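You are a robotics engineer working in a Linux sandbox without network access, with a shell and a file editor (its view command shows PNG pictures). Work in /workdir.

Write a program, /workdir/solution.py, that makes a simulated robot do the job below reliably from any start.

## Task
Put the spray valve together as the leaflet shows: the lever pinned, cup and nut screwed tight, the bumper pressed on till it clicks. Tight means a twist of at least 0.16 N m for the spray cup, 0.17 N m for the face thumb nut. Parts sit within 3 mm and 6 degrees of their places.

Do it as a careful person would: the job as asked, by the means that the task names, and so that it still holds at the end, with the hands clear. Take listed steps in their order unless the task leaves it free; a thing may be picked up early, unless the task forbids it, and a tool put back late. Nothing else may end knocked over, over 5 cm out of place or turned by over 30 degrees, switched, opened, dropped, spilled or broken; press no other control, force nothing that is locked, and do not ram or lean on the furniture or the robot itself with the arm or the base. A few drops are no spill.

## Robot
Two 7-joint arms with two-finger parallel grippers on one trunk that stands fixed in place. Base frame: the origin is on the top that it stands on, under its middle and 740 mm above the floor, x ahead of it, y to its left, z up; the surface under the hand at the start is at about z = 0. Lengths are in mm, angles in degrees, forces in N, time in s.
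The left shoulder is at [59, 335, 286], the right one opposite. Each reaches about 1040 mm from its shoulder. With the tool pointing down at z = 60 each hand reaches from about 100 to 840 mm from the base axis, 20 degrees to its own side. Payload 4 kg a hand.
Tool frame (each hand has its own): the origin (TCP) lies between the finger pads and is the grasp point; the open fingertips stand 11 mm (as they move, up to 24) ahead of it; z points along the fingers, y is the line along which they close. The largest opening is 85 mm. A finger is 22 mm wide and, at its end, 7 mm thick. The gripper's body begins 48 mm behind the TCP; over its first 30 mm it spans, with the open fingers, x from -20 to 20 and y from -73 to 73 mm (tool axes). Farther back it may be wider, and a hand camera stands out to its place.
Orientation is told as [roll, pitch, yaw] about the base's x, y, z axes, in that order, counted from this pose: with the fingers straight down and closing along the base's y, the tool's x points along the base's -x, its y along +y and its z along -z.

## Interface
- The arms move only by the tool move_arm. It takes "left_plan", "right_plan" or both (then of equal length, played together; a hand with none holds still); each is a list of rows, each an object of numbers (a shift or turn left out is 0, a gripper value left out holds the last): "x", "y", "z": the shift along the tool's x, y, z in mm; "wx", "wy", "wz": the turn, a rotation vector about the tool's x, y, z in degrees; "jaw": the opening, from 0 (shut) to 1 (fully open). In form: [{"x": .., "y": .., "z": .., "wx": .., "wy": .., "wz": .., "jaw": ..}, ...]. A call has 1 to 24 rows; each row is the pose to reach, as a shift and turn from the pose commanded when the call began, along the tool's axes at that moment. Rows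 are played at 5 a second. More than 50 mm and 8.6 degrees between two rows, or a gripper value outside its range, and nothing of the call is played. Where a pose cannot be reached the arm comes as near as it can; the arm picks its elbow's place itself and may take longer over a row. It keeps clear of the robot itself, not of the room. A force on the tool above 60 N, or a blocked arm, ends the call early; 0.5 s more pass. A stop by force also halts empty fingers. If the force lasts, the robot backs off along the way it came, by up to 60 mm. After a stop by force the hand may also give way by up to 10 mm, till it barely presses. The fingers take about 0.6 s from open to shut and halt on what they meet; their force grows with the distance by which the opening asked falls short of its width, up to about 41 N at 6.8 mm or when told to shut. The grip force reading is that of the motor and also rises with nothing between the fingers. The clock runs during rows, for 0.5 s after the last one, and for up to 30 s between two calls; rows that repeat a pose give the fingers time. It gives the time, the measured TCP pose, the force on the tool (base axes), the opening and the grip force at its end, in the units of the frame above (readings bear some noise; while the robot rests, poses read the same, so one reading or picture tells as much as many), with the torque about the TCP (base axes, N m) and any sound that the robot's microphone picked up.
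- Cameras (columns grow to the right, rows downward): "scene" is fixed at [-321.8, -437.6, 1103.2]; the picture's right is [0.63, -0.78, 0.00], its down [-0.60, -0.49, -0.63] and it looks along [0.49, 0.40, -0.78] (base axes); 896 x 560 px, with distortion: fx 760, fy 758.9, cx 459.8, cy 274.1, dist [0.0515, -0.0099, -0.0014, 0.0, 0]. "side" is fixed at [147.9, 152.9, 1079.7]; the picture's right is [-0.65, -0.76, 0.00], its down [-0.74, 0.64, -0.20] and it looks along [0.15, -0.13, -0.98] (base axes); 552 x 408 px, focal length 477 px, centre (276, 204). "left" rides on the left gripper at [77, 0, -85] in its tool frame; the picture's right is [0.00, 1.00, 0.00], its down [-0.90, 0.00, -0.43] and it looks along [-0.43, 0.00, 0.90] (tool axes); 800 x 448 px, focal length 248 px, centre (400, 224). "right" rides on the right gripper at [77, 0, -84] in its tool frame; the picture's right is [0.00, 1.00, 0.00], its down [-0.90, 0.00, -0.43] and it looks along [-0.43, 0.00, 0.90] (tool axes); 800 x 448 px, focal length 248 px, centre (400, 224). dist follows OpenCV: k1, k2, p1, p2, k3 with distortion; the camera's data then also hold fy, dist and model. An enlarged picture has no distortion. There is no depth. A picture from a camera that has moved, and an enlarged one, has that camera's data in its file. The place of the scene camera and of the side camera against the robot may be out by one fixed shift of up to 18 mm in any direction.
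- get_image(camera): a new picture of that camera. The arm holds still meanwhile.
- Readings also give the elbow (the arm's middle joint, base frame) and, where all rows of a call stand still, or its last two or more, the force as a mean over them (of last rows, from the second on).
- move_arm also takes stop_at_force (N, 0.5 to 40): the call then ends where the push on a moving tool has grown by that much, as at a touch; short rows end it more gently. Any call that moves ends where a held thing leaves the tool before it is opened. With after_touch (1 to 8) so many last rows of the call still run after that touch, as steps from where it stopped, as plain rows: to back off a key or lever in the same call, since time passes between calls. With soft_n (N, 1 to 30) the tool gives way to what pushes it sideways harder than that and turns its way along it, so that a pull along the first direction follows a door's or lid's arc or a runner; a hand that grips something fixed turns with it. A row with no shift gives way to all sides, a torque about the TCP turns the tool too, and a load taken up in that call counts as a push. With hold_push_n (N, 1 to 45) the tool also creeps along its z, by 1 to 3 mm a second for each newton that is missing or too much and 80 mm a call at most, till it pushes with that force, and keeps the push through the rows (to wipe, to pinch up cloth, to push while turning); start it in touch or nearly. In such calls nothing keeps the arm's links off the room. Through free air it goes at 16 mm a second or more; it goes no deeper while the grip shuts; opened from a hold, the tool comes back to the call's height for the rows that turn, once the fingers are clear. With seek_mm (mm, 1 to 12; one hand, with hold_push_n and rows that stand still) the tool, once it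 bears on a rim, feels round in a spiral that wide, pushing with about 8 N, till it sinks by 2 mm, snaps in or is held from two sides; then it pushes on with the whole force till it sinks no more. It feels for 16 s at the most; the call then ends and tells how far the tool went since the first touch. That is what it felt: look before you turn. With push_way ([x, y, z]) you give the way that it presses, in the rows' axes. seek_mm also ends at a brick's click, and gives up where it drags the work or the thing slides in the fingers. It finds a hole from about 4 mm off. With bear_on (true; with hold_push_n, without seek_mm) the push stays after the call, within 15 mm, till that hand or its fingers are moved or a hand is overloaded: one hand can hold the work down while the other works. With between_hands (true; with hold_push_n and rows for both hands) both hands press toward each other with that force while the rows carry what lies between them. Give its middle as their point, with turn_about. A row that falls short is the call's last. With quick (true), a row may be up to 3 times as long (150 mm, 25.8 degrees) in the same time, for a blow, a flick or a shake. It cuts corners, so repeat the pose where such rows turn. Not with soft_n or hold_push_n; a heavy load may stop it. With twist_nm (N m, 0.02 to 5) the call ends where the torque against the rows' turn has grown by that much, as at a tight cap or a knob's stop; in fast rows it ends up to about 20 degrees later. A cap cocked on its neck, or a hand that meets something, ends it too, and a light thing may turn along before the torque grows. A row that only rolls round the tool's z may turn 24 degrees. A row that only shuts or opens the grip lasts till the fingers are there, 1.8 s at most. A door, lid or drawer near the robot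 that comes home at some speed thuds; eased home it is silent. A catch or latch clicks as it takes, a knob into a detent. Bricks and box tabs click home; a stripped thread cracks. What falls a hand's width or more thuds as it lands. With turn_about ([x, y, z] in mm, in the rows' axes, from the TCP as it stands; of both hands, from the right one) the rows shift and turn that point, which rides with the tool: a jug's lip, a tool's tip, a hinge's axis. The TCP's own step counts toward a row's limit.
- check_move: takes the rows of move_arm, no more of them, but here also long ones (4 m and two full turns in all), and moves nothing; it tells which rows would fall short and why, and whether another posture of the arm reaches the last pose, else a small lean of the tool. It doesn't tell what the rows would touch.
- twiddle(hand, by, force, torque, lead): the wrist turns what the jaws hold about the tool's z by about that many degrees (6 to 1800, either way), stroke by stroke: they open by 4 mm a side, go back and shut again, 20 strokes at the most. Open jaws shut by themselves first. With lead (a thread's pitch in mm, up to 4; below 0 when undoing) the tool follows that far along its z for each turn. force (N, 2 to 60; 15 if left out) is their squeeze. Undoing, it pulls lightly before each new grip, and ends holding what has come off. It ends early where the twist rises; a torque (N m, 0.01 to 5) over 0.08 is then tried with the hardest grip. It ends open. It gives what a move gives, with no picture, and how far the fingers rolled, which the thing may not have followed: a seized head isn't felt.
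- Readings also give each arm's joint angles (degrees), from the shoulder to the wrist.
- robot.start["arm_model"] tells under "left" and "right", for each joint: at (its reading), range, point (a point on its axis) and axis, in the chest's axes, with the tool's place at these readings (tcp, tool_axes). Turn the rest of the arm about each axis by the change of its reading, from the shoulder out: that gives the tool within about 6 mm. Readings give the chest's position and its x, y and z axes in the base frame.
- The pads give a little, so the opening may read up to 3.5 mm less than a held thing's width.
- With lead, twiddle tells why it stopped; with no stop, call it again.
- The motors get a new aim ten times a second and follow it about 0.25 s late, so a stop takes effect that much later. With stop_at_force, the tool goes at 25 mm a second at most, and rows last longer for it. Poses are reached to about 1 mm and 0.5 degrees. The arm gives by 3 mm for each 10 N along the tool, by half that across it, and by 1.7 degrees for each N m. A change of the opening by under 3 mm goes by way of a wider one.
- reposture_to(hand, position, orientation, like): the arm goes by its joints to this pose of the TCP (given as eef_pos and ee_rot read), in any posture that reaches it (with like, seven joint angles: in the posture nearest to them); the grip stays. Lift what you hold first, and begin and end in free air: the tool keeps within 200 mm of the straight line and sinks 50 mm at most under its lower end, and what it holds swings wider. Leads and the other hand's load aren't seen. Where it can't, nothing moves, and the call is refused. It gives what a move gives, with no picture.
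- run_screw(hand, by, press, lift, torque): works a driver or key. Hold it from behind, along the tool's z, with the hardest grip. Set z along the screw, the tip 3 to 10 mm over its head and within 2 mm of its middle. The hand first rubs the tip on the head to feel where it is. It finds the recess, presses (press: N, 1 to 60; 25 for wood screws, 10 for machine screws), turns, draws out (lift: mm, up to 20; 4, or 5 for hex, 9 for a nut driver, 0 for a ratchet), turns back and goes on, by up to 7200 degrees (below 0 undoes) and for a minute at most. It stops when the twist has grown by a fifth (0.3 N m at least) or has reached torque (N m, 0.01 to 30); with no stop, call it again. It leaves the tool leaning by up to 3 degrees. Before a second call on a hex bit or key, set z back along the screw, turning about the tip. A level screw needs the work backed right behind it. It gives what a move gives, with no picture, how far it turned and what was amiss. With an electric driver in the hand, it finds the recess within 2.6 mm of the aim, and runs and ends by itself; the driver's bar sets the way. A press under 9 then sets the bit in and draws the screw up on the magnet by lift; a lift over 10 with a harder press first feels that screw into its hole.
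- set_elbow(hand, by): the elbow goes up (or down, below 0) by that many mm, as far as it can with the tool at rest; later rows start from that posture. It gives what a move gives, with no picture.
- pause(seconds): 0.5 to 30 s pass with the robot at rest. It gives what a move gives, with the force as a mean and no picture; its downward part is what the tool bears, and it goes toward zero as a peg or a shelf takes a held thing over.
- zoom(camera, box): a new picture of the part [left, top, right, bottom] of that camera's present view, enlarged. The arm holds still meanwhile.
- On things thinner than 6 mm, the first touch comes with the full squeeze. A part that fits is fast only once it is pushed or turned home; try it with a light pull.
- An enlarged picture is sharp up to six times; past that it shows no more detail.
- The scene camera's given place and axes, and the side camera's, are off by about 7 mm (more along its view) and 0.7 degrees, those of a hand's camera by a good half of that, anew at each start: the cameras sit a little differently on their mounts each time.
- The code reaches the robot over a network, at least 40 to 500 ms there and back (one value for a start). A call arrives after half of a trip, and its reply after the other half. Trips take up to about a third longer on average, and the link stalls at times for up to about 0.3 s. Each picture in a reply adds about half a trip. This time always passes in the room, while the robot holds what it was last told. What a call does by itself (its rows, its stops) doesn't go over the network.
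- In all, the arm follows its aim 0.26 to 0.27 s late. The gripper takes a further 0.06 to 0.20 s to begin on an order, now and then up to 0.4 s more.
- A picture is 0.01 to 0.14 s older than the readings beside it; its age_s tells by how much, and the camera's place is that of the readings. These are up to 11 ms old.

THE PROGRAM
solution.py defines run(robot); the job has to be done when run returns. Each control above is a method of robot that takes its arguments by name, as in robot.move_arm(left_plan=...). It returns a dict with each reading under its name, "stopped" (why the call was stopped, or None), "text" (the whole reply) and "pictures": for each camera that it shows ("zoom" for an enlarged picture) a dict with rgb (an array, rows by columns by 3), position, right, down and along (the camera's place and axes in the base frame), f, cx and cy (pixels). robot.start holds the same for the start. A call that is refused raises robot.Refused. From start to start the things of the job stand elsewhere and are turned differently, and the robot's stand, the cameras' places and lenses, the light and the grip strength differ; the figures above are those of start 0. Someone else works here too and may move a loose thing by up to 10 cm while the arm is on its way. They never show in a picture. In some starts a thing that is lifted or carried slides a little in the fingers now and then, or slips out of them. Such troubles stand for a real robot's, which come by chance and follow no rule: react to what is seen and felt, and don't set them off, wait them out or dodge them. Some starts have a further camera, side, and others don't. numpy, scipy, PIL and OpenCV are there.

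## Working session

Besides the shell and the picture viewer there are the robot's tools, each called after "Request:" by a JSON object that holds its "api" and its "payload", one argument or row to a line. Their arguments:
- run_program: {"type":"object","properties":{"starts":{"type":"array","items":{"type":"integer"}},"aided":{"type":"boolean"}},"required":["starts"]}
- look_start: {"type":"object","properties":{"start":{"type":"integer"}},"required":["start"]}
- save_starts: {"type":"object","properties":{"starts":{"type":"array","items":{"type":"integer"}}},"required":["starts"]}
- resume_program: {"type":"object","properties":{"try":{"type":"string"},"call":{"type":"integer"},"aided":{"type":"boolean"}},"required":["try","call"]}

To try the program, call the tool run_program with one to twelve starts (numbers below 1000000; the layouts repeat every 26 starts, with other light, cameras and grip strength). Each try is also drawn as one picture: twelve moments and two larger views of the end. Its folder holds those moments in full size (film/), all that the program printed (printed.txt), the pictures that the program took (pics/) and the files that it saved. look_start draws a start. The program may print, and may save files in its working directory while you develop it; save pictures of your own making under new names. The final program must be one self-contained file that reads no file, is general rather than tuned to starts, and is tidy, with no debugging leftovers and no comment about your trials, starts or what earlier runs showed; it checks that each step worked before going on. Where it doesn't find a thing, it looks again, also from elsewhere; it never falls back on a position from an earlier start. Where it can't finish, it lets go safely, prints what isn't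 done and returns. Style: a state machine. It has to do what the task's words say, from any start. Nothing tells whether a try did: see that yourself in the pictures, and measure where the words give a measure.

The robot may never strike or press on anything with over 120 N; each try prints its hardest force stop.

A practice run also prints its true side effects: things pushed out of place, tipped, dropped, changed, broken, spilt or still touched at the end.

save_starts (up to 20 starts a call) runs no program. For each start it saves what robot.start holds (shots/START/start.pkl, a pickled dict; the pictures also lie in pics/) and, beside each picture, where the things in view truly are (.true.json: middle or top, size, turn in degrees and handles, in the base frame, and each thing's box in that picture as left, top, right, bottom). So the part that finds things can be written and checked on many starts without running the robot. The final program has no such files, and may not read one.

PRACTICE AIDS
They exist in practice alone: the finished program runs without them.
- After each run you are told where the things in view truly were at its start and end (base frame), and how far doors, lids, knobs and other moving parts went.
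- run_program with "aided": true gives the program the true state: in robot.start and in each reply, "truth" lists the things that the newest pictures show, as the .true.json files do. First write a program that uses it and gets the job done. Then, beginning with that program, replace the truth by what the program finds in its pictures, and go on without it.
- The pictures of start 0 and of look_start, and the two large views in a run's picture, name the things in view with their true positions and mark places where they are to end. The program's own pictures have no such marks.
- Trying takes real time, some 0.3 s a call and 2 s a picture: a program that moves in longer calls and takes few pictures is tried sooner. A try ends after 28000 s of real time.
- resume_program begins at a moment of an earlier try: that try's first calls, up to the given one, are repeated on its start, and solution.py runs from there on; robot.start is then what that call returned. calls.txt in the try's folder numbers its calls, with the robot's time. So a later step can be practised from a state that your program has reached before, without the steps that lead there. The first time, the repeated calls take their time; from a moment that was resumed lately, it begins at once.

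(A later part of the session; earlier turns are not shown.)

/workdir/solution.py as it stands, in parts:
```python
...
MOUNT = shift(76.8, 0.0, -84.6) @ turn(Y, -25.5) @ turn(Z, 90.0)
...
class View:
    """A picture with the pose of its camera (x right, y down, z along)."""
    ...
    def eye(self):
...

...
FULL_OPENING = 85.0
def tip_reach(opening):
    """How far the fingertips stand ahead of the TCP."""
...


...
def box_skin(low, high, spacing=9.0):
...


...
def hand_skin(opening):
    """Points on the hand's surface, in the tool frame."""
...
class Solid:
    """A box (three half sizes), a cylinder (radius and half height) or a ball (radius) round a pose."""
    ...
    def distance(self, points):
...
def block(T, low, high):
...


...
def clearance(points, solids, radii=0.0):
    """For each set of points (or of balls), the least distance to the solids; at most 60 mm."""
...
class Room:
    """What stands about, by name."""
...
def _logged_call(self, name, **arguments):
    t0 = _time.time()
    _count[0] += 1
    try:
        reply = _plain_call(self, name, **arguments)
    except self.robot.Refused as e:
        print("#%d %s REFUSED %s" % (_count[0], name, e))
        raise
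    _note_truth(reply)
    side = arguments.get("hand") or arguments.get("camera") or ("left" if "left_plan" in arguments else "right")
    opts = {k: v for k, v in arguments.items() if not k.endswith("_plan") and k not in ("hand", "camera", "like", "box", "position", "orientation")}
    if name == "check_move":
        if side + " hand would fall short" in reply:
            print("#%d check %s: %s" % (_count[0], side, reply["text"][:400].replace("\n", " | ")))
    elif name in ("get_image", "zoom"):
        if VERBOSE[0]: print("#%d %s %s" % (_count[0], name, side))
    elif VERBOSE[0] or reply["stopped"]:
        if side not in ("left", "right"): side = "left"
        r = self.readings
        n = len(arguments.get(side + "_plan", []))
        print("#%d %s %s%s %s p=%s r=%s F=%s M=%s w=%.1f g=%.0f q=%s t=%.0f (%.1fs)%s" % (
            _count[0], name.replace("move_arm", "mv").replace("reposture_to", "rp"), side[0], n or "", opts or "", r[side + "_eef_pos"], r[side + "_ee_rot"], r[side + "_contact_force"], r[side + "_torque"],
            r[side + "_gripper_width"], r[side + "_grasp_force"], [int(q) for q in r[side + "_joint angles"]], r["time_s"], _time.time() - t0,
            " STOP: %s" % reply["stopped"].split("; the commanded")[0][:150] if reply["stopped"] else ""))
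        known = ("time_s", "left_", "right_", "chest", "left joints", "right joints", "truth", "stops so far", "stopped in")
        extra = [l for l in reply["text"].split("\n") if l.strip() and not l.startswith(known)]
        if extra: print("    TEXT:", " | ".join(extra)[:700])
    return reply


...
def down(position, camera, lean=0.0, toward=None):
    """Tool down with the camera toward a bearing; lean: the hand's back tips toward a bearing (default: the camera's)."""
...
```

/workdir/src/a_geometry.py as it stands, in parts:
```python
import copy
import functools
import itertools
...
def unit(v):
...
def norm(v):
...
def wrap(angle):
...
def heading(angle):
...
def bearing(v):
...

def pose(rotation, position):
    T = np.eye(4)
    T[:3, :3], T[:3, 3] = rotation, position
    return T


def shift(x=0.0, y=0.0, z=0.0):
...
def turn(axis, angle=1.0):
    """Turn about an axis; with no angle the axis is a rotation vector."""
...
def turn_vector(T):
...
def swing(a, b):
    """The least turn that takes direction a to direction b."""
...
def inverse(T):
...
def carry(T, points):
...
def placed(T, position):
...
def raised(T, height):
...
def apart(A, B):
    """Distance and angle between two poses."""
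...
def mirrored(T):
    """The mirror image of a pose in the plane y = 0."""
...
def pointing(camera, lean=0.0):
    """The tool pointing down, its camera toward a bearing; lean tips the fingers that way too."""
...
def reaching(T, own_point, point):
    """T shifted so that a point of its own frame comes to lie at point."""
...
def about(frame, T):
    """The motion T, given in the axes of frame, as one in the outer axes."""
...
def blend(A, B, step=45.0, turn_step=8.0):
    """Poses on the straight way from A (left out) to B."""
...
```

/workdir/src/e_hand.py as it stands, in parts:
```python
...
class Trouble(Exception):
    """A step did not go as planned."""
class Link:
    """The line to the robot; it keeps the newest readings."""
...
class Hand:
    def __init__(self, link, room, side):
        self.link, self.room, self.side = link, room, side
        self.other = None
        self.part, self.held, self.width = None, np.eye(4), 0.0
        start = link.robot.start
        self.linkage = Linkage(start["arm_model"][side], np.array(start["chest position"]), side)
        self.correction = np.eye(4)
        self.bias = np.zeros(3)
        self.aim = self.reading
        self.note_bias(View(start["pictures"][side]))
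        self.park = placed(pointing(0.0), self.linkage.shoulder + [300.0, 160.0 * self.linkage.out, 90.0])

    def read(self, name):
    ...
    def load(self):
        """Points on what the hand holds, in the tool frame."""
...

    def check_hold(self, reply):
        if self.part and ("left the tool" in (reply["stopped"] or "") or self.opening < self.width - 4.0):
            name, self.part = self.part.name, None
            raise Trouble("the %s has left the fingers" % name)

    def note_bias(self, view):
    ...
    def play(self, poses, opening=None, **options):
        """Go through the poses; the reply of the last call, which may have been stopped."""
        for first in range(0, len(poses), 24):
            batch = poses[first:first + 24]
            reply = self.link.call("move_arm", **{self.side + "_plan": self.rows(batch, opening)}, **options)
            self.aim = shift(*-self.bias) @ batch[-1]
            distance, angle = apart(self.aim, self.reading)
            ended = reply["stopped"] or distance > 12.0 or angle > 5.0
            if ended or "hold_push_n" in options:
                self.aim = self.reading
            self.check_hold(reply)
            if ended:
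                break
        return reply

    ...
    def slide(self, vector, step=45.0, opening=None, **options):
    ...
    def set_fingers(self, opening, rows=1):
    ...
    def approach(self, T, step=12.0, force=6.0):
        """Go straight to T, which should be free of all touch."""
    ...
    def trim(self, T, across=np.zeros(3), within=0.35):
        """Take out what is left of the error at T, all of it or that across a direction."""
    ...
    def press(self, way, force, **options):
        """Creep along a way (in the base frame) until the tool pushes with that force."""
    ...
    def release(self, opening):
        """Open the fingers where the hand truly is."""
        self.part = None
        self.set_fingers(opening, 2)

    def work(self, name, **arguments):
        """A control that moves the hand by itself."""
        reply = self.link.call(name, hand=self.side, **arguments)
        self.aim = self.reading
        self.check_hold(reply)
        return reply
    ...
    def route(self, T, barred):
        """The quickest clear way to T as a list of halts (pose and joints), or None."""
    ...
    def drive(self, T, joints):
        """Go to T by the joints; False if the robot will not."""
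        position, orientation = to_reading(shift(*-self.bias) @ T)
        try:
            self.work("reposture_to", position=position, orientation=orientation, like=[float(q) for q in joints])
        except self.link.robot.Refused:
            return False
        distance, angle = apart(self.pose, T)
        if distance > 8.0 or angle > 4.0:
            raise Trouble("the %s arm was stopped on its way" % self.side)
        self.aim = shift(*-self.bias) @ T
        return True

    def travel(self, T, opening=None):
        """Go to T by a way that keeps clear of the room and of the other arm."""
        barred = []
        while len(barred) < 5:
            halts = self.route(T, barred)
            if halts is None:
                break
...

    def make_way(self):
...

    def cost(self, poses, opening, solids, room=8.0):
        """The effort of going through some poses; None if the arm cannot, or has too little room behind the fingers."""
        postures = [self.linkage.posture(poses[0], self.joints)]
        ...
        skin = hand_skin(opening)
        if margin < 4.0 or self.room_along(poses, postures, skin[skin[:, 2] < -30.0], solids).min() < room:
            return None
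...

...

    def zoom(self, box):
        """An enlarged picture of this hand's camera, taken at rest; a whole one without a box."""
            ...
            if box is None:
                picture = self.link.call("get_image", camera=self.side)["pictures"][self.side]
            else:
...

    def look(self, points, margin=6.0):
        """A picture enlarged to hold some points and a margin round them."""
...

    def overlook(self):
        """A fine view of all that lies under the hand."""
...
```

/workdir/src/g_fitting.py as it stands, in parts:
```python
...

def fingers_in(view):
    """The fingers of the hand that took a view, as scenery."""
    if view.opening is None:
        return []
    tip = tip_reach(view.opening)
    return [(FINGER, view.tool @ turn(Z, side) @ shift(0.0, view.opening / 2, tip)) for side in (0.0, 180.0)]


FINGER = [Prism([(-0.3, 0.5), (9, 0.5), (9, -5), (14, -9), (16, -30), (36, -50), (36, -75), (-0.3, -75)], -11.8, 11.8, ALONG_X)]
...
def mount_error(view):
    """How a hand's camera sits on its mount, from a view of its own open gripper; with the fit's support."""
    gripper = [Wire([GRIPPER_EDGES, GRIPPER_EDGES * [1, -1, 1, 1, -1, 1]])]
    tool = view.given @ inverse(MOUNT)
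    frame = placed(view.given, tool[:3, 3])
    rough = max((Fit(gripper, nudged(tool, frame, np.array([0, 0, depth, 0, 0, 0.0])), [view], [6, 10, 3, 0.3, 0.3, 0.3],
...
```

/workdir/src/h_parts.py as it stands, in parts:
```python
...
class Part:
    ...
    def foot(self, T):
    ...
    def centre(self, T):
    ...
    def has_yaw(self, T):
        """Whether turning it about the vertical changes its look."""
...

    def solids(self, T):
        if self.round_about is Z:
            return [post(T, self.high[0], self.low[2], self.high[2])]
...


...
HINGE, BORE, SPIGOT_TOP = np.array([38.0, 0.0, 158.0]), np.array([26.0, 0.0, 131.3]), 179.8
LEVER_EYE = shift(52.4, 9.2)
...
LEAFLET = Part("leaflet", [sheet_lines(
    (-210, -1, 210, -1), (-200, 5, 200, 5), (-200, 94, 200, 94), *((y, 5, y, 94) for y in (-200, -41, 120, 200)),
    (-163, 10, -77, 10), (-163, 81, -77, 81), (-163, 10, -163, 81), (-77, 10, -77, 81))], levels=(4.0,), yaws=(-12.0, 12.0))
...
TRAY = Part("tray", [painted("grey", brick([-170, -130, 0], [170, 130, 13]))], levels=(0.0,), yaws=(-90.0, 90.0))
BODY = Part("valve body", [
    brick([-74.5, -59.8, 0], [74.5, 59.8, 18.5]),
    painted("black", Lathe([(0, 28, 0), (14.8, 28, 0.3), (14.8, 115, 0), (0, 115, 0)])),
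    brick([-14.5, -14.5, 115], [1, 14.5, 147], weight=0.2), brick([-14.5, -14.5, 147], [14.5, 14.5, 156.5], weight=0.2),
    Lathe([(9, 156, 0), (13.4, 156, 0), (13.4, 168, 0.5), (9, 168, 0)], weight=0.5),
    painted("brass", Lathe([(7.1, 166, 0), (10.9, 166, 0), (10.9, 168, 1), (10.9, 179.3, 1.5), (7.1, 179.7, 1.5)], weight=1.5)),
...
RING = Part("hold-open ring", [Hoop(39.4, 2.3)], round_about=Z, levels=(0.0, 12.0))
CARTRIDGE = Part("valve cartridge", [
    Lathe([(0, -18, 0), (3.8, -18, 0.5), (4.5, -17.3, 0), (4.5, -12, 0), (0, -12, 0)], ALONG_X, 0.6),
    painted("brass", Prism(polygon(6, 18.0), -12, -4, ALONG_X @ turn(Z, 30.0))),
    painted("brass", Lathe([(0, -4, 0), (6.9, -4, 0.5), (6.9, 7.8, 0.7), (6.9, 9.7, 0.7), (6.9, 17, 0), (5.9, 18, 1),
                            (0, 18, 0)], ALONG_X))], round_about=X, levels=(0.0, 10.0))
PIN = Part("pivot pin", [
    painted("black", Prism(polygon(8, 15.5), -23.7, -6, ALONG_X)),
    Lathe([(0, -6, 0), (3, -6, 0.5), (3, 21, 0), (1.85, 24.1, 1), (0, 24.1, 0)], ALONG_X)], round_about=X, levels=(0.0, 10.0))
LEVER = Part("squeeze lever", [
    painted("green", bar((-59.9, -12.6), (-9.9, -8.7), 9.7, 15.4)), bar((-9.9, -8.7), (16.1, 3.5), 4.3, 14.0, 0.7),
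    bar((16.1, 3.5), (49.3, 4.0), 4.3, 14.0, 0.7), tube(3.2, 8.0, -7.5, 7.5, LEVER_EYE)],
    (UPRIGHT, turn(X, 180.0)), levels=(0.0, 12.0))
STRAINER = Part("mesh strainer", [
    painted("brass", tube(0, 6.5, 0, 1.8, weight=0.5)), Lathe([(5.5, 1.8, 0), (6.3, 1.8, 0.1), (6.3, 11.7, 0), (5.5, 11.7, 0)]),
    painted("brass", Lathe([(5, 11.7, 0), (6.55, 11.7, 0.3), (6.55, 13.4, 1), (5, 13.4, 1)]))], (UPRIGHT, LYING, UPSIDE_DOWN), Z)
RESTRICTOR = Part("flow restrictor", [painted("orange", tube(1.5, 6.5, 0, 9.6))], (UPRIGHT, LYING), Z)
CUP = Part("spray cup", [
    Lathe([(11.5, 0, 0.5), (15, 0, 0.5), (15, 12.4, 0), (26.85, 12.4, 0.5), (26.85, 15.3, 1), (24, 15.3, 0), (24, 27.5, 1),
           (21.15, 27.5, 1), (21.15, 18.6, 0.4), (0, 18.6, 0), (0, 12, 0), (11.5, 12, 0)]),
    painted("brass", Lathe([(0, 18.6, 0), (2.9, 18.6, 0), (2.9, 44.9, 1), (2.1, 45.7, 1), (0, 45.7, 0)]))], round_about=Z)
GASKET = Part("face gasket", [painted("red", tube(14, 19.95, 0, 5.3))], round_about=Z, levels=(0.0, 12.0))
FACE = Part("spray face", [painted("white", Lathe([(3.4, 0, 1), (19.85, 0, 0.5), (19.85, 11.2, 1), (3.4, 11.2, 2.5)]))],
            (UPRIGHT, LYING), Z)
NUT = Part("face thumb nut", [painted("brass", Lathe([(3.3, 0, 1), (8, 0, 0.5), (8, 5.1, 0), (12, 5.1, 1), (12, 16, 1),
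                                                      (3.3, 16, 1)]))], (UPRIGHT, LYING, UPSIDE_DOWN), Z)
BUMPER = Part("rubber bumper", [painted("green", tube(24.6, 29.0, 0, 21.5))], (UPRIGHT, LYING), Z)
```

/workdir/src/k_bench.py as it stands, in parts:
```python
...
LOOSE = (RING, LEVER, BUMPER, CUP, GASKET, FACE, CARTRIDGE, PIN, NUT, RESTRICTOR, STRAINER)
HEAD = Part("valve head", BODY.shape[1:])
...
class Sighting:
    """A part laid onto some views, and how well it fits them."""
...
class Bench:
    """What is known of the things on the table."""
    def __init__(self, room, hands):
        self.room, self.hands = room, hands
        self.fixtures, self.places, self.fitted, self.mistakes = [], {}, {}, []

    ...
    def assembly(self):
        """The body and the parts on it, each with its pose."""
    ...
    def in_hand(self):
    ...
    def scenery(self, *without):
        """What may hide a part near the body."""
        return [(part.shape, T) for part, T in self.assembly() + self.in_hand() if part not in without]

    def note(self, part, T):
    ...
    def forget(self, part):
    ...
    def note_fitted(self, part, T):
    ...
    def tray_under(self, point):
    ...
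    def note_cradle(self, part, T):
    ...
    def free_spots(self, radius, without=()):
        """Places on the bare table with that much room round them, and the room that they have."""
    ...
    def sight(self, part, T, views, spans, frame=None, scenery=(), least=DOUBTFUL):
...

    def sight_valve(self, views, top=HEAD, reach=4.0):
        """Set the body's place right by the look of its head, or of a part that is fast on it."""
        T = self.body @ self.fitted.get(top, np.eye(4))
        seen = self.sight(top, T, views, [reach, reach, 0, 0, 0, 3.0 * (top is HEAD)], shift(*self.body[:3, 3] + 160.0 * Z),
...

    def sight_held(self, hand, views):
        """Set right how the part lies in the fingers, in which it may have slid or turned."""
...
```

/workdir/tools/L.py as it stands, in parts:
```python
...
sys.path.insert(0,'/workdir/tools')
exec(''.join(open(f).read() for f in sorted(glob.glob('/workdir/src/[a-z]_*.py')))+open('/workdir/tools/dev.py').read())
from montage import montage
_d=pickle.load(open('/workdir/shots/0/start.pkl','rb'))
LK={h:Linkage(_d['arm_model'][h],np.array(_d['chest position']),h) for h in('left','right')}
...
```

```bash
cd /workdir; python - <<'E'
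import re
def sub(f,a,b,n=1):
    s=open(f).read(); assert s.count(a)>=1,(f,a); open(f,'w').write(s.replace(a,b) if n==0 else s.replace(a,b,n))
sub('src/a_geometry.py','import copy\n','import collections\nimport copy\n')
f='src/e_hand.py'
sub(f,'''        self.part, self.held, self.width = None, np.eye(4), 0.0
''','''        self.part, self.held, self.width = None, np.eye(4), 0.0
        self.way_out = []
''')
sub(f,'''    def check_hold(self, reply):
        if self.part and ("left the tool" in (reply["stopped"] or "") or self.opening < self.width - 4.0):
            name, self.part = self.part.name, None
            raise Trouble("the %s has left the fingers" % name)
''','''    def grip(self, part, held):
        """Shut the fingers on a part; held: its pose in the tool frame."""
        opening = self.opening
        self.set_fingers(WIDTHS[part] - 10.0)
        if abs(self.opening - WIDTHS[part]) > 3.5:
            self.set_fingers(opening)
            raise Trouble("the fingers did not get hold of the %s" % part.name)
        self.part, self.held, self.width = part, held, self.opening

    def check_hold(self, reply):
        for hand in (self.other, self):
            told = hand is self and "left the tool" in (reply["stopped"] or "")
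            if hand.part and (told or hand.opening < hand.width - 4.0):
                name, hand.part = hand.part.name, None
                raise Trouble("the %s has left the fingers" % name)
''')
sub(f,'''        """Open the fingers where the hand truly is."""
        self.part = None
        self.set_fingers(opening, 2)
''','''        self.part = None
        self.set_fingers(opening, 2)

    def withdraw(self):
        """Leave the work by the way that was noted for it."""
        while self.way_out:
            self.line(self.way_out.pop(0), 20.0, stop_at_force=8.0)
''')
sub(f,'''        barred = []
        while len(barred) < 5:
            halts = self.route(T, barred)
''','''        barred = []
        while len(barred) < 5:
            halts = [] if max(apart(self.pose, T)) < 2.0 else self.route(T, barred)
''')
sub(f,'''    def cost(self, poses, opening, solids, room=8.0):
        """The effort of going through some poses; None if the arm cannot, or has too little room behind the fingers."""''',
'''    def cost(self, poses, opening, solids, room=8.0, fingers=False):
        """The effort of going through some poses; None if the arm cannot, or if it or the hand has too little room."""''')
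sub(f,'''skin[skin[:, 2] < -30.0], solids)''','''skin[fingers | (skin[:, 2] < -30.0)], solids)''')
sub(f,'''    def zoom(self, box):''','''    def aside(self, T):
        """A pose near T from which the camera sees the same things at another angle."""
        solids = self.room.solids() + self.other.solids()
        for rise, way in itertools.product((35.0, 90.0), (180.0, 120.0, -120.0, 70.0, -70.0)):
            P = shift(*65.0 * heading(bearing(T[:3, 0]) + way) + rise * Z) @ T
            if self.cost([P], FULL_OPENING, solids, 15.0, fingers=True) is not None:
                return P
        return raised(T, 70.0)

    def zoom(self, box):''')
sub(f,'''    def overlook(self):''','''    def look_twice(self, points, first, second, opening=None):
        """Pictures of some points from two poses."""
        views = []
        for T in (first, second):
            self.travel(T, opening)
            views.append(self.look(points, 10.0))
        return views

    def overlook(self):''')
f='src/g_fitting.py'
sub(f,'''def fingers_in(view):
    """The fingers of the hand that took a view, as scenery."""
    if view.opening is None:
        return []
    tip = tip_reach(view.opening)
    return [(FINGER, view.tool @ turn(Z, side) @ shift(0.0, view.opening / 2, tip)) for side in (0.0, 180.0)]
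''','''def fingers(tool, opening):
    """A hand's fingers, as scenery."""
    return [(FINGER, tool @ turn(Z, side) @ shift(0.0, opening / 2, tip_reach(opening))) for side in (0.0, 180.0)]


def fingers_in(view):
    return [] if view.opening is None else fingers(view.tool, view.opening)
''')
E
cat > src/l_fetching.py <<'E'


# ---------------------------------------------------------------- fetching
# A way is a list of tool poses; for a given grip, ways(grip) tells those by which the part can be put to its use.

Plan = collections.namedtuple("Plan", "cost hand place grip opening")


class NoGrip(Trouble):
    """A part cannot be taken as it lies."""


def hover(part, place, tool):
    """The tool raised till its fingers are well above a part."""
    return raised(tool, carry(place, part.skin)[:, 2].max() - carry(tool, tip(part))[2] + 32.0)


class Fetcher:
    """Takes parts up with grips that suit their use, and sets them down."""

    def __init__(self, bench):
        self.bench, self.room, self.hands = bench, bench.room, bench.hands

    def best_way(self, hand, part, ways):
        """The cost and the poses of the way that suits a hand best."""
        solids = self.room.solids((BODY.name, part.name, "stand")) + hand.other.solids(parked=True)
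        costs = [(hand.cost(way, WIDTHS[part], solids), way) for way in ways]
        return min((row for row in costs if row[0] is not None), key=lambda row: row[0], default=(np.inf, None))

    def plan(self, part, grips, ways, hands, least_room):
        """The cheapest of the grips that leave the fingers enough room."""
        T = self.bench.places[part]
        solids = self.room.solids((part.name, "stand", part.name + " cradle" if part.round_about is X else ""))
        near = [solid for solid in solids if solid.distance(T[:3, 3]) < part.radius + 110.0]
        best, uses = Plan(np.inf, *[None] * 4), {}
        for penalty, place, grip, opening in sorted(grips(part, T), key=lambda row: row[0]):
            if penalty >= best.cost:
                break
            tool, skin = place @ grip, np.vstack([hand_skin(opening), hand_skin(WIDTHS[part])])
            tips = carry(tool, skin[skin[:, 2] > -60.0])
            if clearance(tips, near) < least_room:
                continue
            penalty += 6.0 * max(0.0, 6.0 - clearance(tips + 4.0 * Z, near))
            for hand in hands:
                key = hand, grip.tobytes()
                if key not in uses:
                    uses[key] = self.best_way(hand, part, ways(grip))[0]
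                if penalty + uses[key] < best.cost:
                    cost = hand.cost([hover(part, place, tool), tool], opening, solids + hand.other.solids(parked=True))
                    if cost is not None and penalty + uses[key] + cost < best.cost:
                        best = Plan(penalty + uses[key] + cost, hand, place, grip, opening)
        if best.hand is None:
            raise NoGrip("no grip suits the %s as it lies" % part.name)
        return best

    def take(self, part, ways, hands, grips=working_grips):
        """Shut one of the hands on a part."""
        if part not in self.bench.places:
            raise Trouble("the %s has not been found" % part.name)
        _, hand, place, grip, opening = self.plan(part, grips, ways, hands, -1.5)
        hand.other.make_way()
        above = hover(part, place, place @ grip)
        self.bench.sight_loose(part, hand.look_twice(carry(place, part.skin), hand.aside(above), above, opening))
        _, hand, place, grip, opening = self.plan(part, grips, ways, [hand], 1.0)
        tool, above = place @ grip, hover(part, place, place @ grip)
        hand.travel(above, opening)
        hand.way_out = [above]
        hand.approach(raised(tool, 8.0), 5.0, 4.0)
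        hand.trim(raised(tool, 8.0), Z, 0.6)
        hand.approach(raised(hand.goal, tool[2, 3] - hand.pose[2, 3]), 2.0, 4.0)
        self.bench.sight(part, place, [hand.look(carry(place, part.skin))], [1.5, 1.5, 0, 0, 0, 0], least=0.1)
        hand.grip(part, shift(*(inverse(hand.pose) @ tool)[:3, 3] * [1, 0, 1]) @ inverse(grip))
        self.bench.forget(part)
        return hand

    def lift(self, part, ways, hands, grips=working_grips):
        hand = self.take(part, ways, hands, grips)
        hand.withdraw()
        self.bench.sight_held(hand, [hand.look(carry(hand.pose, hand.load))])
        return hand

    def fetch(self, part, ways, hands):
        """The hand that then holds the part; where no grip will do at once, the part is first moved to a better place."""
        for hand in self.hands:
            if hand.part is part and hand in hands and self.best_way(hand, part, ways(inverse(hand.held)))[1]:
                return hand
            if hand.part is part or hand.part and hand in hands:
                self.put_down(hand)
        try:
            return self.lift(part, ways, hands)
        except NoGrip:
            self.set_aside(part)
            return self.lift(part, ways, hands)

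    def setting_ways(self, part, T, grip):
        """Ways to set a part down at the best free spots, lying as it does at T."""
        spots, rooms = self.bench.free_spots(part.radius + 12.0, (part.name,))
        spots = spots[np.argsort(0.1 * np.linalg.norm(spots - [330.0, 0.0, 0.0], axis=1) - np.minimum(rooms, 45.0))]
        rest = max((swing(T[2, :3] @ R[:3, :3].T, Z) @ R for R in part.rests[:1]), key=lambda R: R[2, :3] @ T[2, :3])
        rest = shift(*-part.centre(rest)[:2], -part.foot(rest)) @ rest
        return [[raised(tool, 45.0), tool] for spot in spots[:40:13] for yaw in range(0, 360, 45)
                for tool in [shift(*spot) @ turn(Z, yaw) @ rest @ grip]]

    def set_aside(self, part):
        T = self.bench.places[part]
        hands = [hand for hand in self.hands if not hand.part]
        self.put_down(self.lift(part, lambda grip: self.setting_ways(part, T, grip), hands, moving_grips))

    def put_down(self, hand):
        part = hand.part
        way = self.best_way(hand, part, self.setting_ways(part, hand.pose @ hand.held, inverse(hand.held)))[1]
        if way is None:
            raise Trouble("there is no place to set the %s down" % part.name)
        hand.other.make_way()
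        hand.travel(way[0])
        self.set_down(hand, way[1])

    def set_down(self, hand, tool):
        """Lower what the hand holds till the table bears it, and let go."""
        part = hand.part
        hand.way_out = [hover(part, tool @ hand.held, tool)]
        hand.approach(raised(tool, 8.0), 8.0)
        hand.line(raised(tool, -3.0), 1.5, stop_at_force=2.5)
        place = hand.pose @ hand.held
        hand.release(WIDTHS[part] + 14.0)
        self.bench.note(part, raised(place, -part.foot(place)))
        hand.withdraw()
E
python - <<'E'
s=open('/workdir/src/l_fetching.py').read()
s=s.replace('''        rest = max((swing(T[2, :3] @ R[:3, :3].T, Z) @ R for R in part.rests[:1]), key=lambda R: R[2, :3] @ T[2, :3])
        rest = shift(*-part.centre(rest)[:2], -part.foot(rest)) @ rest
''','''        rest = part.nearest_rest(T)
        rest = shift(*-part.centre(rest)[:2]) @ rest
''')
open('/workdir/src/l_fetching.py','w').write(s)
s=open('/workdir/src/h_parts.py').read()
s=s.replace('''    def solids(self, T):
        if self.round''','''    def nearest_rest(self, T):
        """The part lying on the table at the origin, turned as nearly as it can be as in T."""
        if self.round_about is None:
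            up = max((R[2, :3] for R in self.rests), key=lambda up: up @ T[2, :3])
        else:
            rise = T[2, :3] @ self.round_about
            flat = unit(T[2, :3] - rise * self.round_about)
            up = np.sign(rise) * self.round_about if abs(rise) > 0.7 else flat
        R = swing(T[:3, :3] @ up, Z) @ placed(T, 0.0)
        return raised(R, -self.foot(R))

    def solids(self, T):
        if self.round''')
open('/workdir/src/h_parts.py','w').write(s)
s=open('/workdir/src/k_bench.py').read()
s=s.replace('''        return [(part.shape, T) for part, T in self.assembly() + self.in_hand() if part not in without]
''','''        things = [(part.shape, T) for part, T in self.assembly() + self.in_hand() if part not in without]
        return things + [finger for hand in self.hands if hand.part is PIN for finger in fingers(hand.pose, hand.opening)]
''')
s=s.replace('''    def sight_valve(self, views, top=HEAD, reach=4.0):
        """Set the body's place right by the look of its head, or of a part that is fast on it."""
''','''    def sight_loose(self, part, views):
        """Set right the place of a part that lies about."""
        T = self.places[part]
        swivel = part.has_yaw(T) * min(400.0 / part.radius, 10.0)
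        scenery = self.scenery(part) if BODY in self.places and part is not BODY else ()
        try:
            T = self.sight(part, T, views, [6, 6, 4 * (part is not BODY), 0, 0, swivel], scenery=scenery)
        except Trouble:
            self.mistakes.append((part, part.centre(T)))
            raise
        level = part.levels[1] if part is not BODY and self.tray_under(T[:3, 3]) is not None else 0.0
        if abs(part.foot(T) - level) < 2.0 and part.round_about is not X:
            T = self.sight(part, raised(T, level - part.foot(T)), views, [1.5, 1.5, 0, 0, 0, swivel / 4], scenery=scenery)
        self.note(part, T)

    def sight_valve(self, views, reach=4.0):
        """Set the body's place right by the look of its head, or of the cup once that is on it."""
        top = CUP if CUP in self.fitted else HEAD
''')
open('/workdir/src/k_bench.py','w').write(s)
E
cat > src/m_places.py <<'E'


# ------------------------------------------------------- places on the body

def lever_pose(gap, angle):
    """The lever with its eye a gap before the hinge, swung out from hanging by an angle."""
    return shift(*HINGE + gap * X) @ turn(Y, -angle) @ pose(np.stack([Z, -X, -Y], 1), 0.0) @ inverse(LEVER_EYE)


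# For the parts that go on from above: the height of their foot as they meet the valve, once they are in, and at home.
HEIGHTS = {STRAINER: (SPIGOT_TOP, 176.5, 156.0), RESTRICTOR: (SPIGOT_TOP, 177.5, 170.0), CUP: (SPIGOT_TOP, 175.0, 168.0),
           GASKET: (195.5, 194.5, 186.6), FACE: (213.7, 195.0, 192.5), NUT: (213.7, 211.8, 203.8), BUMPER: (195.5, 193.0, 184.0)}
HOMES = {RING: shift(z=21.0), CARTRIDGE: shift(22.0, 0.0, BORE[2]) @ turn(Z, 180.0), LEVER: lever_pose(0.0, 0.0),
         PIN: shift(*HINGE - 6.3 * Y) @ turn(Z, 90.0), **{part: shift(z=heights[2]) for part, heights in HEIGHTS.items()}}
PITCHES = {CUP: 1.35, NUT: 1.1}
TWIST = 0.25
FIRST_TURN = 240
LEVER_SWING = 60.0

# The ring snakes down past the hinge and the valve's bore: its centre, the bearing of its grip and its two tilts.
RING_WAY = [shift(x, y, z) @ turn(Z, grip - 90.0) @ turn(X, -roll) @ turn(Y, pitch) for x, y, z, grip, roll, pitch in (
    (14.5, 0, 215, 105, 0, 0), (14.5, 0, 160, 105, 0, 0), (13.5, 1, 146, 107, 2, 2), (5, 6, 134, 114, 8, 2),
    (6, 4, 107, 113, 19, 2), (5, 7, 90, 119, 15, 5), (-3, 8, 80, 145, 8, 7), (-4, 4, 42, 145, 6, 10), (0, 0, 32, 145, 3, 10))]
# For the parts that go in sideways: how the shut fingers stand at their back end, and how far behind it they wait.
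PUSHERS = {CARTRIDGE: (reaching(pointing(0.0, 35.0), [11.0, 0.0, tip_reach(0.0)], CARTRIDGE.low * X), 34.0),
           PIN: (reaching(pointing(0.0), [11.0, 0.0, tip_reach(0.0)], PIN.low * X - 5.5 * Z), 18.0)}


def pushing(part, body, gap):
    return body @ HOMES[part] @ shift(x=-gap) @ PUSHERS[part][0]


def hanging_way(body, tool):
    """The tool's poses while it lets the pinned lever down."""
    hinge, pads = body @ shift(*HINGE), shift(z=16.0)
    return [about(hinge, turn(Y, (LEVER_SWING - 8.0) * share)) @ tool @ about(pads, turn(Y, -25.0 * min(1.0, 1.5 * share)))
            for share in np.linspace(0.0, 1.0, 14)[1:]]


def fitting_ways(part, body, grip):
    """The ways by which a part that is held so can be put onto the body."""
    home = body @ HOMES[part]
    if part is RING:
        return [[body @ (T if grip[1, 3] > 0 else mirrored(T)) @ grip for T in RING_WAY]]
    if part is CARTRIDGE:
        return [[home @ shift(x=-48.0) @ grip, home @ shift(x=-7.0) @ grip, pushing(part, body, 0.0)]]
    if part is PIN:
        return [[home @ shift(-38.0, 0.0, 38.0) @ grip, home @ shift(x=-9.0) @ grip]]
    if part is LEVER:
        tools = [body @ lever_pose(gap, LEVER_SWING) @ grip for gap in (40.0, 0.0)]
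        return [tools + hanging_way(body, tools[1])[6::6]]
    turns = range(0, FIRST_TURN + 1, 80) if part in PITCHES else (0,)
    return [[body @ shift(z=HEIGHTS[part][0] + lift) @ turn(Z, yaw - by) @ grip for lift, by in ((45, 0), *((0, by) for by in turns))]
            for yaw in range(0, 360, 30)]


def carrying_ways(start, goal, grip, solids):
    """Ways to carry the body just clear of what lies about, turning it either way round."""
    ways, angle = [], wrap(bearing(goal[:3, 0]) - bearing(start[:3, 0]))
    for by in (angle, angle - 360.0 * np.sign(angle)):
        places = [placed(start @ turn(Z, share * by), start[:3, 3] + share * (goal - start)[:3, 3])
                  for share in np.linspace(0.0, 1.0, 13)]
        plates = np.array([carry(T, PLATE) for T in places[1:-1]])
        lift = next((lift for lift in (0.0, 16.0, 36.0) if clearance(plates + lift * Z, solids).min() > 5.0), 56.0)
        ways.append([raised(T, lift + 15.0) @ grip for T in places])
    return ways[:1 + int(abs(angle) > 90.0)]


PLATE = box_skin([-75.0, -60.0, 1.0], [75.0, 60.0, 18.0], 12.0)
E
cat > src/n_job.py <<'E'


# ----------------------------------------------------------------- the job

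# The parts in the leaflet's order: the state that puts each on, and the one that finishes and checks it.
ORDER = {RING: ("thread_ring", "centre_ring"), CARTRIDGE: ("insert_cartridge", "push_home"), PIN: ("pin_lever", "push_home"),
         LEVER: ("pin_lever", "hang_lever"), STRAINER: ("drop_in", "check_seat"), RESTRICTOR: ("drop_in", "check_seat"),
         CUP: ("start_thread", "tighten"), GASKET: ("drop_in", "check_seat"), FACE: ("drop_in", "check_seat"),
         NUT: ("start_thread", "tighten"), BUMPER: ("press_on", "check_seat")}
TRIES = 7


class Job:
    """A state machine: each state is a method that gives the name of the next."""

    def __init__(self, robot):
        self.link, self.room = Link(robot), Room()
        self.hands = [Hand(self.link, self.room, side) for side in ("left", "right")]
        self.hands[0].other, self.hands[1].other = self.hands[::-1]
        self.bench = Bench(self.room, self.hands)
        self.fetcher = Fetcher(self.bench)
        self.part, self.done, self.troubles = BODY, set(), collections.Counter()
        self.worker, self.holder = self.hands[0], None

    def run(self, state="calibrate"):
        while state != "end":
            try:
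                state = self.enter(state)
            except (Trouble, self.link.robot.Refused) as trouble:
                print("In %s: %s" % (state, trouble))
                self.troubles[self.part] += 1
                state = "end" if state == "give_up" else "recover" if self.troubles[self.part] < TRIES else "give_up"

    def enter(self, state):
        return getattr(self, state)()

    # -- getting ready

    def calibrate(self):
        """Find how the hands' cameras sit, by the look of their own fingers."""
        self.room.things["unknown"] = [block(np.eye(4), [200, -900, 0], [900, 900, 270])]
        for hand in self.hands:
            best = 0.0
            for rise in (60.0, 60.0, 0.0):
                view = View.unaided(hand.zoom([215, 240, 585, 447]))
                correction, support = mount_error(view)
                if support > best:
                    best, hand.correction = support, correction
                if best > 0.8:
                    break
                hand.line(raised(hand.goal, rise) @ turn(Z, 20.0))
        return "survey"

    def survey(self):
        self.bench.survey((BODY, *LOOSE) if self.part is BODY else (BODY, self.part, LEVER if self.part is PIN else BODY))
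        if BODY not in self.bench.places:
            raise Trouble("the valve body has not been found")
        if self.room.things.pop("unknown", None):
            for part, T in self.bench.places.items():
                self.bench.note_cradle(part, T)
        return "choose"

    def choose(self):
        self.part = next((part for part in (BODY, *ORDER) if part not in self.done), None)
        if self.part is None:
            return "finish"
        return "stand_body" if self.part is BODY else ORDER[self.part][self.part in self.bench.fitted]

    def best_stand(self):
        """A pose for the body on the bare table at which the hands can do all their work."""
        body, loose = self.bench.body, [part.name for part in LOOSE]
        stands = [body] + [shift(x, y) @ turn(Z, yaw) for x in range(220, 441, 20) for y in range(-200, 261, 20) for yaw in (0, -20, 20)]
        plates = np.array([carry(T, PLATE) for T in stands])
        fixed = clearance(plates, self.room.solids(("table", BODY.name, *loose)))
        rooms = np.array([clearance(plates, self.room.things.get(name, [])) for name in loose])
        penalties = np.array([0.2 * norm(T[:2, 3] - [330.0, 60.0]) + 0.1 * apart(T, body)[0] + abs(bearing(T[:3, 0])) for T in stands])
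        penalties += np.where(rooms < 12.0, 200.0, 2.0 * np.maximum(45.0 - rooms, 0.0)).sum(0) + 1e4 * (fixed < 12.0)
        penalties[0] -= 40.0
        left, right = self.hands
        needs = ((RING, RING_GRIP, left), (CARTRIDGE, CARTRIDGE_GRIP, left), (PIN, PIN_GRIP, left), (LEVER, LEVER_GRIPS[0], right))
        best = np.inf, None
        for k in np.argsort(penalties)[:400]:
            if penalties[k] + 60.0 >= best[0]:
                break
            cost = penalties[k]
            for part, grip, hand in needs:
                if cost < best[0]:
                    cost += self.fetcher.best_way(hand, part, fitting_ways(part, stands[k], grip))[0]
            best = min(best, (cost, stands[k]), key=lambda row: row[0])
        if best[1] is None:
            raise Trouble("there is no place to work on the valve body")
        return best[1]

    def stand_body(self):
        """Stand the body where both hands get at it, its hinge away from the robot."""
        bench, goal = self.bench, self.best_stand()
        if max(apart(goal, bench.body)) > 1.0:
            self.room.things["stand"] = [block(goal, [-110, -95, 0], [110, 95, 18])]
            for part in [part for part in LOOSE if part in bench.places]:
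                if clearance(carry(goal, PLATE), self.room.things[part.name]) < 12.0:
                    self.fetcher.set_aside(part)
            del self.room.things["stand"]
            solids = self.room.solids(("table", BODY.name))
            ways = functools.partial(carrying_ways, bench.body, goal, solids=solids)
            hand = self.worker = self.fetcher.take(BODY, ways, self.hands)
            way = self.fetcher.best_way(hand, BODY, carrying_ways(hand.pose @ hand.held, goal, inverse(hand.held), solids))[1]
            if way is not None:
                hand.approach(way[0], 5.0, 40.0)
                hand.play([P for A, B in zip(way, way[1:]) for P in blend(A, B, 14.0, 7.0)], stop_at_force=10.0)
            place = hand.pose @ hand.held
            self.fetcher.set_down(hand, shift(*place[:2, 3]) @ turn(Z, bearing(place[:3, 0])) @ inverse(hand.held))
            bench.sight_loose(BODY, hand.look_twice(carry(bench.body, BODY.skin), hand.goal, hand.aside(hand.goal)))
            if max(apart(goal, bench.body)) > 10.0:
                raise Trouble("the valve body has not come to its stand")
        self.done.add(BODY)
        return "choose"

    # -- what the steps share

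    def bring(self, part, hands=None):
        """Fetch a part; the hand that holds it, and its way onto the body."""
        hand = self.worker = self.fetcher.fetch(part, functools.partial(fitting_ways, part, self.bench.body), hands or self.hands)
        return hand, self.way(hand)

    def way(self, hand):
        way = self.fetcher.best_way(hand, hand.part, fitting_ways(hand.part, self.bench.body, inverse(hand.held)))[1]
        if way is None:
            raise Trouble("the %s has come to lie badly in the fingers" % hand.part.name)
        return way

    def valve_top(self):
        if CUP in self.bench.fitted:
            return carry(self.bench.body @ HOMES[CUP], CUP.skin)
        return carry(self.bench.body, HEAD.skin[HEAD.skin[:, 2] > 112.0])

    def measure(self, hand):
        """Look at the valve and at the part in the fingers."""
        self.bench.sight_valve([hand.look(self.valve_top())])
        self.bench.sight_held(hand, [hand.look(carry(hand.pose, hand.load))])

    def offset(self, part, T):
        """Where a part at T is, seen from its home on the body."""
        return (inverse(self.bench.body @ HOMES[part]) @ T)[:3, 3]

    def let_go(self, hand, gap):
        part = hand.part
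        hand.release(WIDTHS[part] + gap)
        self.bench.note_fitted(part, HOMES[part])

    def sight_fitted(self, part, views, spans, start=np.eye(4)):
        """The pose of a part on the body; if it is not seen there, it has to be fetched anew."""
        home = self.bench.body @ HOMES[part]
        try:
            return self.bench.sight(part, home @ start, views, spans, placed(home, part.centre(home)), self.bench.scenery(part))
        except Trouble:
            del self.bench.fitted[part]
            raise

    # -- the ring

    def thread_ring(self):
        hand, way = self.bring(RING)
        hand.other.make_way()
        hand.travel(way[0])
        self.measure(hand)
        way = self.way(hand)
        hand.way_out = way[:1]
        hand.line(way[0], 10.0)
        hand.trim(way[0], Z, 0.6)
        error = shift(*(hand.goal - way[0])[:3, 3] * [1, 1, 0])
        path = [error @ P for A, B in zip(way, way[1:]) for P in blend(A, B, 8.0, 5.0)]
        if hand.play(path, stop_at_force=5.0)["stopped"]:
            hand.way_out = [T for T in way[::-1] if (T @ hand.held)[2, 3] > (hand.pose @ hand.held)[2, 3]]
            raise Trouble("the ring has caught on the body")
        hand.way_out = way[::-1]
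        hand.trim(way[-1], Z)
        hand.slide(-14.0 * Z, 2.0, stop_at_force=2.5)
        hand.slide(Z)
        hand.way_out = [hand.goal @ shift(z=-25.0), hand.goal @ shift(y=40.0 * np.sign(inverse(hand.held)[1, 3]), z=-105.0)]
        self.let_go(hand, 5.5)
        hand.withdraw()
        return "centre_ring"

    def centre_ring(self):
        hand = self.worker
        ring = carry(self.bench.body @ HOMES[RING], RING.skin)
        seen = self.sight_fitted(RING, [hand.look(ring, 15.0)], [8, 8, 0, 0, 0, 0])
        print("RING OFFSET", self.offset(RING, seen))
        self.done.add(RING)
        return "choose"

    # -- the cartridge, the lever and its pin

    def slide_in(self, hand, outside, inside):
        """Put the held part into its hole, from one distance to its home to another."""
        part, home = hand.part, self.bench.body @ HOMES[hand.part]

        def at(gap):
            return home @ shift(x=-gap) @ inverse(hand.held)

        hand.way_out = [at(outside + 4.0), *hand.way_out]
        hand.approach(at(outside), 6.0, 3.0)
        hand.trim(at(outside), home[:3, 0], 0.3)
        hand.slide((outside - inside) * home[:3, 0], 1.5, stop_at_force=3.0)
        for _ in range(3):
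            if self.offset(part, hand.pose @ hand.held)[0] > -inside - 3.5:
                return
            hand.press(home[:3, 0], 4.0, seek_mm=4.0)
        raise Trouble("the %s does not go into its hole" % part.name)

    def back_off(self, hand):
        """Let go of a part that is in its hole, and go behind it."""
        part = hand.part
        hand.way_out = [pushing(part, self.bench.body, PUSHERS[part][1])]
        self.let_go(hand, 9.0)
        hand.slide(-30.0 * (self.bench.body @ HOMES[part])[:3, 0], 10.0)
        hand.withdraw()

    def insert_cartridge(self):
        hand, way = self.bring(CARTRIDGE)
        hand.other.make_way()
        hand.travel(way[0])
        self.measure(hand)
        hand.way_out = way[:1]
        self.slide_in(hand, 25.0, 8.0)
        self.back_off(hand)
        return "push_home"

    def pin_lever(self):
        bench = self.bench
        if LEVER not in bench.places and not any(hand.part is LEVER for hand in self.hands):
            raise Trouble("the lever has not been found")
        holder = next((hand for hand in self.hands if hand.part is LEVER), None) or self.hands[int(bench.places[LEVER][2, 2] > 0)]
        self.bring(LEVER, [holder])
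        setter, _ = self.bring(PIN, [holder.other])
        setter.make_way()
        for hand in (holder, setter):
            hand.travel(self.way(hand)[0])
        setter.way_out, holder.way_out = [setter.goal, raised(setter.goal, 70.0)], [holder.goal]

        def lever_at(gap):
            return bench.body @ lever_pose(gap, LEVER_SWING) @ inverse(holder.held)

        holder.approach(lever_at(21.0))
        hinge = carry(bench.body, [HINGE, HINGE + 21.0 * X])
        bench.sight_valve([hand.look(self.valve_top()) for hand in self.hands])
        bench.sight_held(holder, [hand.look(hinge, 22.0) for hand in self.hands])
        holder.line(lever_at(19.0), 5.0)
        holder.trim(lever_at(19.0), bench.body[:3, 0])
        holder.approach(shift(*-19.0 * bench.body[:3, 0]) @ holder.goal, 1.5, 3.0)
        holder.trim(lever_at(0.0), within=0.25)
        setter.approach(bench.body @ HOMES[PIN] @ shift(x=-38.0) @ inverse(setter.held), 10.0, 4.0)
        bench.sight_held(setter, [hand.look(carry(setter.pose, setter.load)) for hand in self.hands])
        self.slide_in(setter, 33.0, 10.0)
        holder.part, self.holder = None, holder
        holder.way_out = [holder.goal @ shift(z=-60.0)]
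        bench.note_fitted(LEVER, HOMES[LEVER])
        self.back_off(setter)
        return "push_home"

    def push_home(self):
        """Push the cartridge or the pin in with the shut fingers."""
        hand, part, body = self.worker, self.part, self.bench.body
        home, waiting = body @ HOMES[part], pushing(part, body, PUSHERS[part][1])
        if self.holder is None:
            hand.other.make_way()
        hand.travel(waiting, 0.0)
        for pushes in range(4):
            hand.way_out = [waiting, raised(waiting, 80.0)]
            view = hand.look(carry(home, part.skin), 14.0)
            gap = -self.offset(part, self.sight_fitted(part, [view], [7, 0.7, 0.7, 0, 0, 1], shift(x=-5.0)))[0]
            if pushes and gap < 1.5:
                hand.withdraw()
                self.done.add(part)
                return "choose"
            hand.approach(pushing(part, body, gap + 3.0), 6.0)
            hand.line(pushing(part, body, -3.0), 1.0, stop_at_force=3.0 + pushes)
            hand.press(home[:3, 0], 5.0 + pushes)
            hand.line(waiting, 10.0)
        raise Trouble("the %s does not go home" % part.name)

    def hang_lever(self):
        """Let the pinned lever down gently."""
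        hand, body = self.holder or self.worker, self.bench.body
        if self.holder:
            hand.other.make_way()
            hand.set_fingers(WIDTHS[LEVER] + 5.0)
            hand.play(hanging_way(body, hand.goal))
            hand.way_out, self.holder = [hand.goal @ shift(z=-70.0)], None
            hand.set_fingers(WIDTHS[LEVER] + 14.0)
            hand.withdraw()
            view = hand.look(carry(body @ HOMES[LEVER], LEVER.skin))
            seen = self.sight_fitted(LEVER, [view], [2, 2, 1, 0, 0, 5])
            print("LEVER OFFSET", self.offset(LEVER, seen), turn_vector(inverse(body @ HOMES[LEVER]) @ seen))
        self.done.add(LEVER)
        return "choose"

    # -- the parts that go on from above

    def lower_on(self):
        """Fetch the part and lower it onto the valve as far as it goes by itself."""
        part, (mouth, entered, seat) = self.part, HEIGHTS[self.part]
        hand, way = self.bring(part)
        hand.other.make_way()
        yaw = placed(way[0] @ hand.held, 0.0)
        hand.travel(shift(*-30.0 * heading(bearing(way[0][:3, 0]))) @ way[0])
        self.measure(hand)

        def at(height):
            return placed(yaw, self.bench.body[:3, 3] + height * Z) @ inverse(hand.held)

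        hand.way_out = [at(max(mouth, 214.0 * (CUP in self.bench.fitted)) + 45.0)]
        hand.line(at(mouth + 35.0), 15.0)
        hand.approach(at(mouth + 3.5), 6.0, 3.0)
        hand.trim(at(mouth + 3.5), Z, 0.3)
        hand.slide((seat - mouth - 5.0) * Z, 1.5, stop_at_force=3.0)
        for _ in range(3):
            if (hand.pose @ hand.held)[2, 3] < entered:
                return hand
            hand.press(-Z, 6.0, seek_mm=3.0)
        raise Trouble("the %s does not go into its place" % part.name)

    def drop_in(self):
        hand = self.lower_on()
        self.let_go(hand, 9.0)
        hand.withdraw()
        return "check_seat"

    def press_on(self):
        hand = self.lower_on()
        for force in (26.0, 34.0):
            if "snap" in hand.slide(-14.0 * Z, 1.5, stop_at_force=force)["text"]:
                break
        self.let_go(hand, 14.0)
        hand.withdraw()
        return "check_seat"

    def start_thread(self):
        """Turn the part onto its thread under a light push, without letting go."""
        hand = self.lower_on()
        axis, start = shift(*self.bench.body[:3, 3]), hand.goal
        hand.play([about(axis, turn(Z, -by)) @ start for by in range(8, FIRST_TURN + 1, 8)][1::2], hold_push_n=6.0, twist_nm=0.2)
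        self.let_go(hand, 14.0)
        return "tighten"

    def over_valve(self, hand, part, height):
        """The tool upright over the valve, its fingertips at a height, turned as it is now if that will do."""
        tips = self.bench.body[:3, 3] + height * Z
        tools = [reaching(pointing(bearing(hand.pose[:3, 0]) + by), tip(part), tips) for by in range(0, 360, 30)]
        way = self.fetcher.best_way(hand, part, [[tool] for tool in tools])[1]
        if way is None:
            raise Trouble("the %s hand cannot get over the valve" % hand.side)
        return way[0]

    def tighten(self):
        hand, part = self.worker, self.part
        height = HEIGHTS[part][2] + TIP_HEIGHTS[part][0] + 3.0
        if not hand.way_out:
            hand.other.make_way()
            hand.travel(self.over_valve(hand, part, 245.0), WIDTHS[part] + 14.0)
            self.bench.sight_valve([hand.look(self.valve_top())])
            hand.way_out = [hand.goal]
        for _ in range(6):
            tool = reaching(pointing(bearing(hand.pose[:3, 0])), tip(part), self.bench.body[:3, 3] + height * Z)
            hand.approach(tool, 6.0)
            hand.trim(tool, within=0.4)
            reply = hand.work("twiddle", by=1440, lead=PITCHES[part], torque=TWIST)
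            hand.way_out = [raised(hand.goal, 55.0)]
            hand.set_fingers(WIDTHS[part] + 14.0)
            if "torque asked" in (reply["stopped"] or ""):
                hand.withdraw()
                return "check_seat"
        raise Trouble("the %s does not get tight" % part.name)

    def check_seat(self):
        hand, part = self.worker, self.part
        hand.other.make_way()
        above = self.over_valve(hand, part, max(HEIGHTS[part][2] + part.high[2], HEIGHTS[part][0]) + 40.0)
        points = np.vstack([carry(self.bench.body @ HOMES[part], part.skin), self.valve_top()[self.valve_top()[:, 2] > 160.0]])
        views = hand.look_twice(points, above, hand.aside(above))
        self.bench.sight_valve(views, 2.0)
        seen = self.sight_fitted(part, views, [1, 1, 4, 0, 0, 0], shift(z=1.0))
        print("SEAT OFFSET", self.offset(part, seen))
        self.done.add(part)
        return "choose"

    # -- ending, and starting anew

    def clear_hands(self):
        if self.holder:
            self.holder.release(WIDTHS[LEVER] + 14.0)
            self.holder = None
        for hand in (self.worker, self.worker.other):
            if hand.part is BODY:
                place = hand.pose @ hand.held
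                self.fetcher.set_down(hand, raised(hand.pose, -place[2, 3]))
            hand.withdraw()
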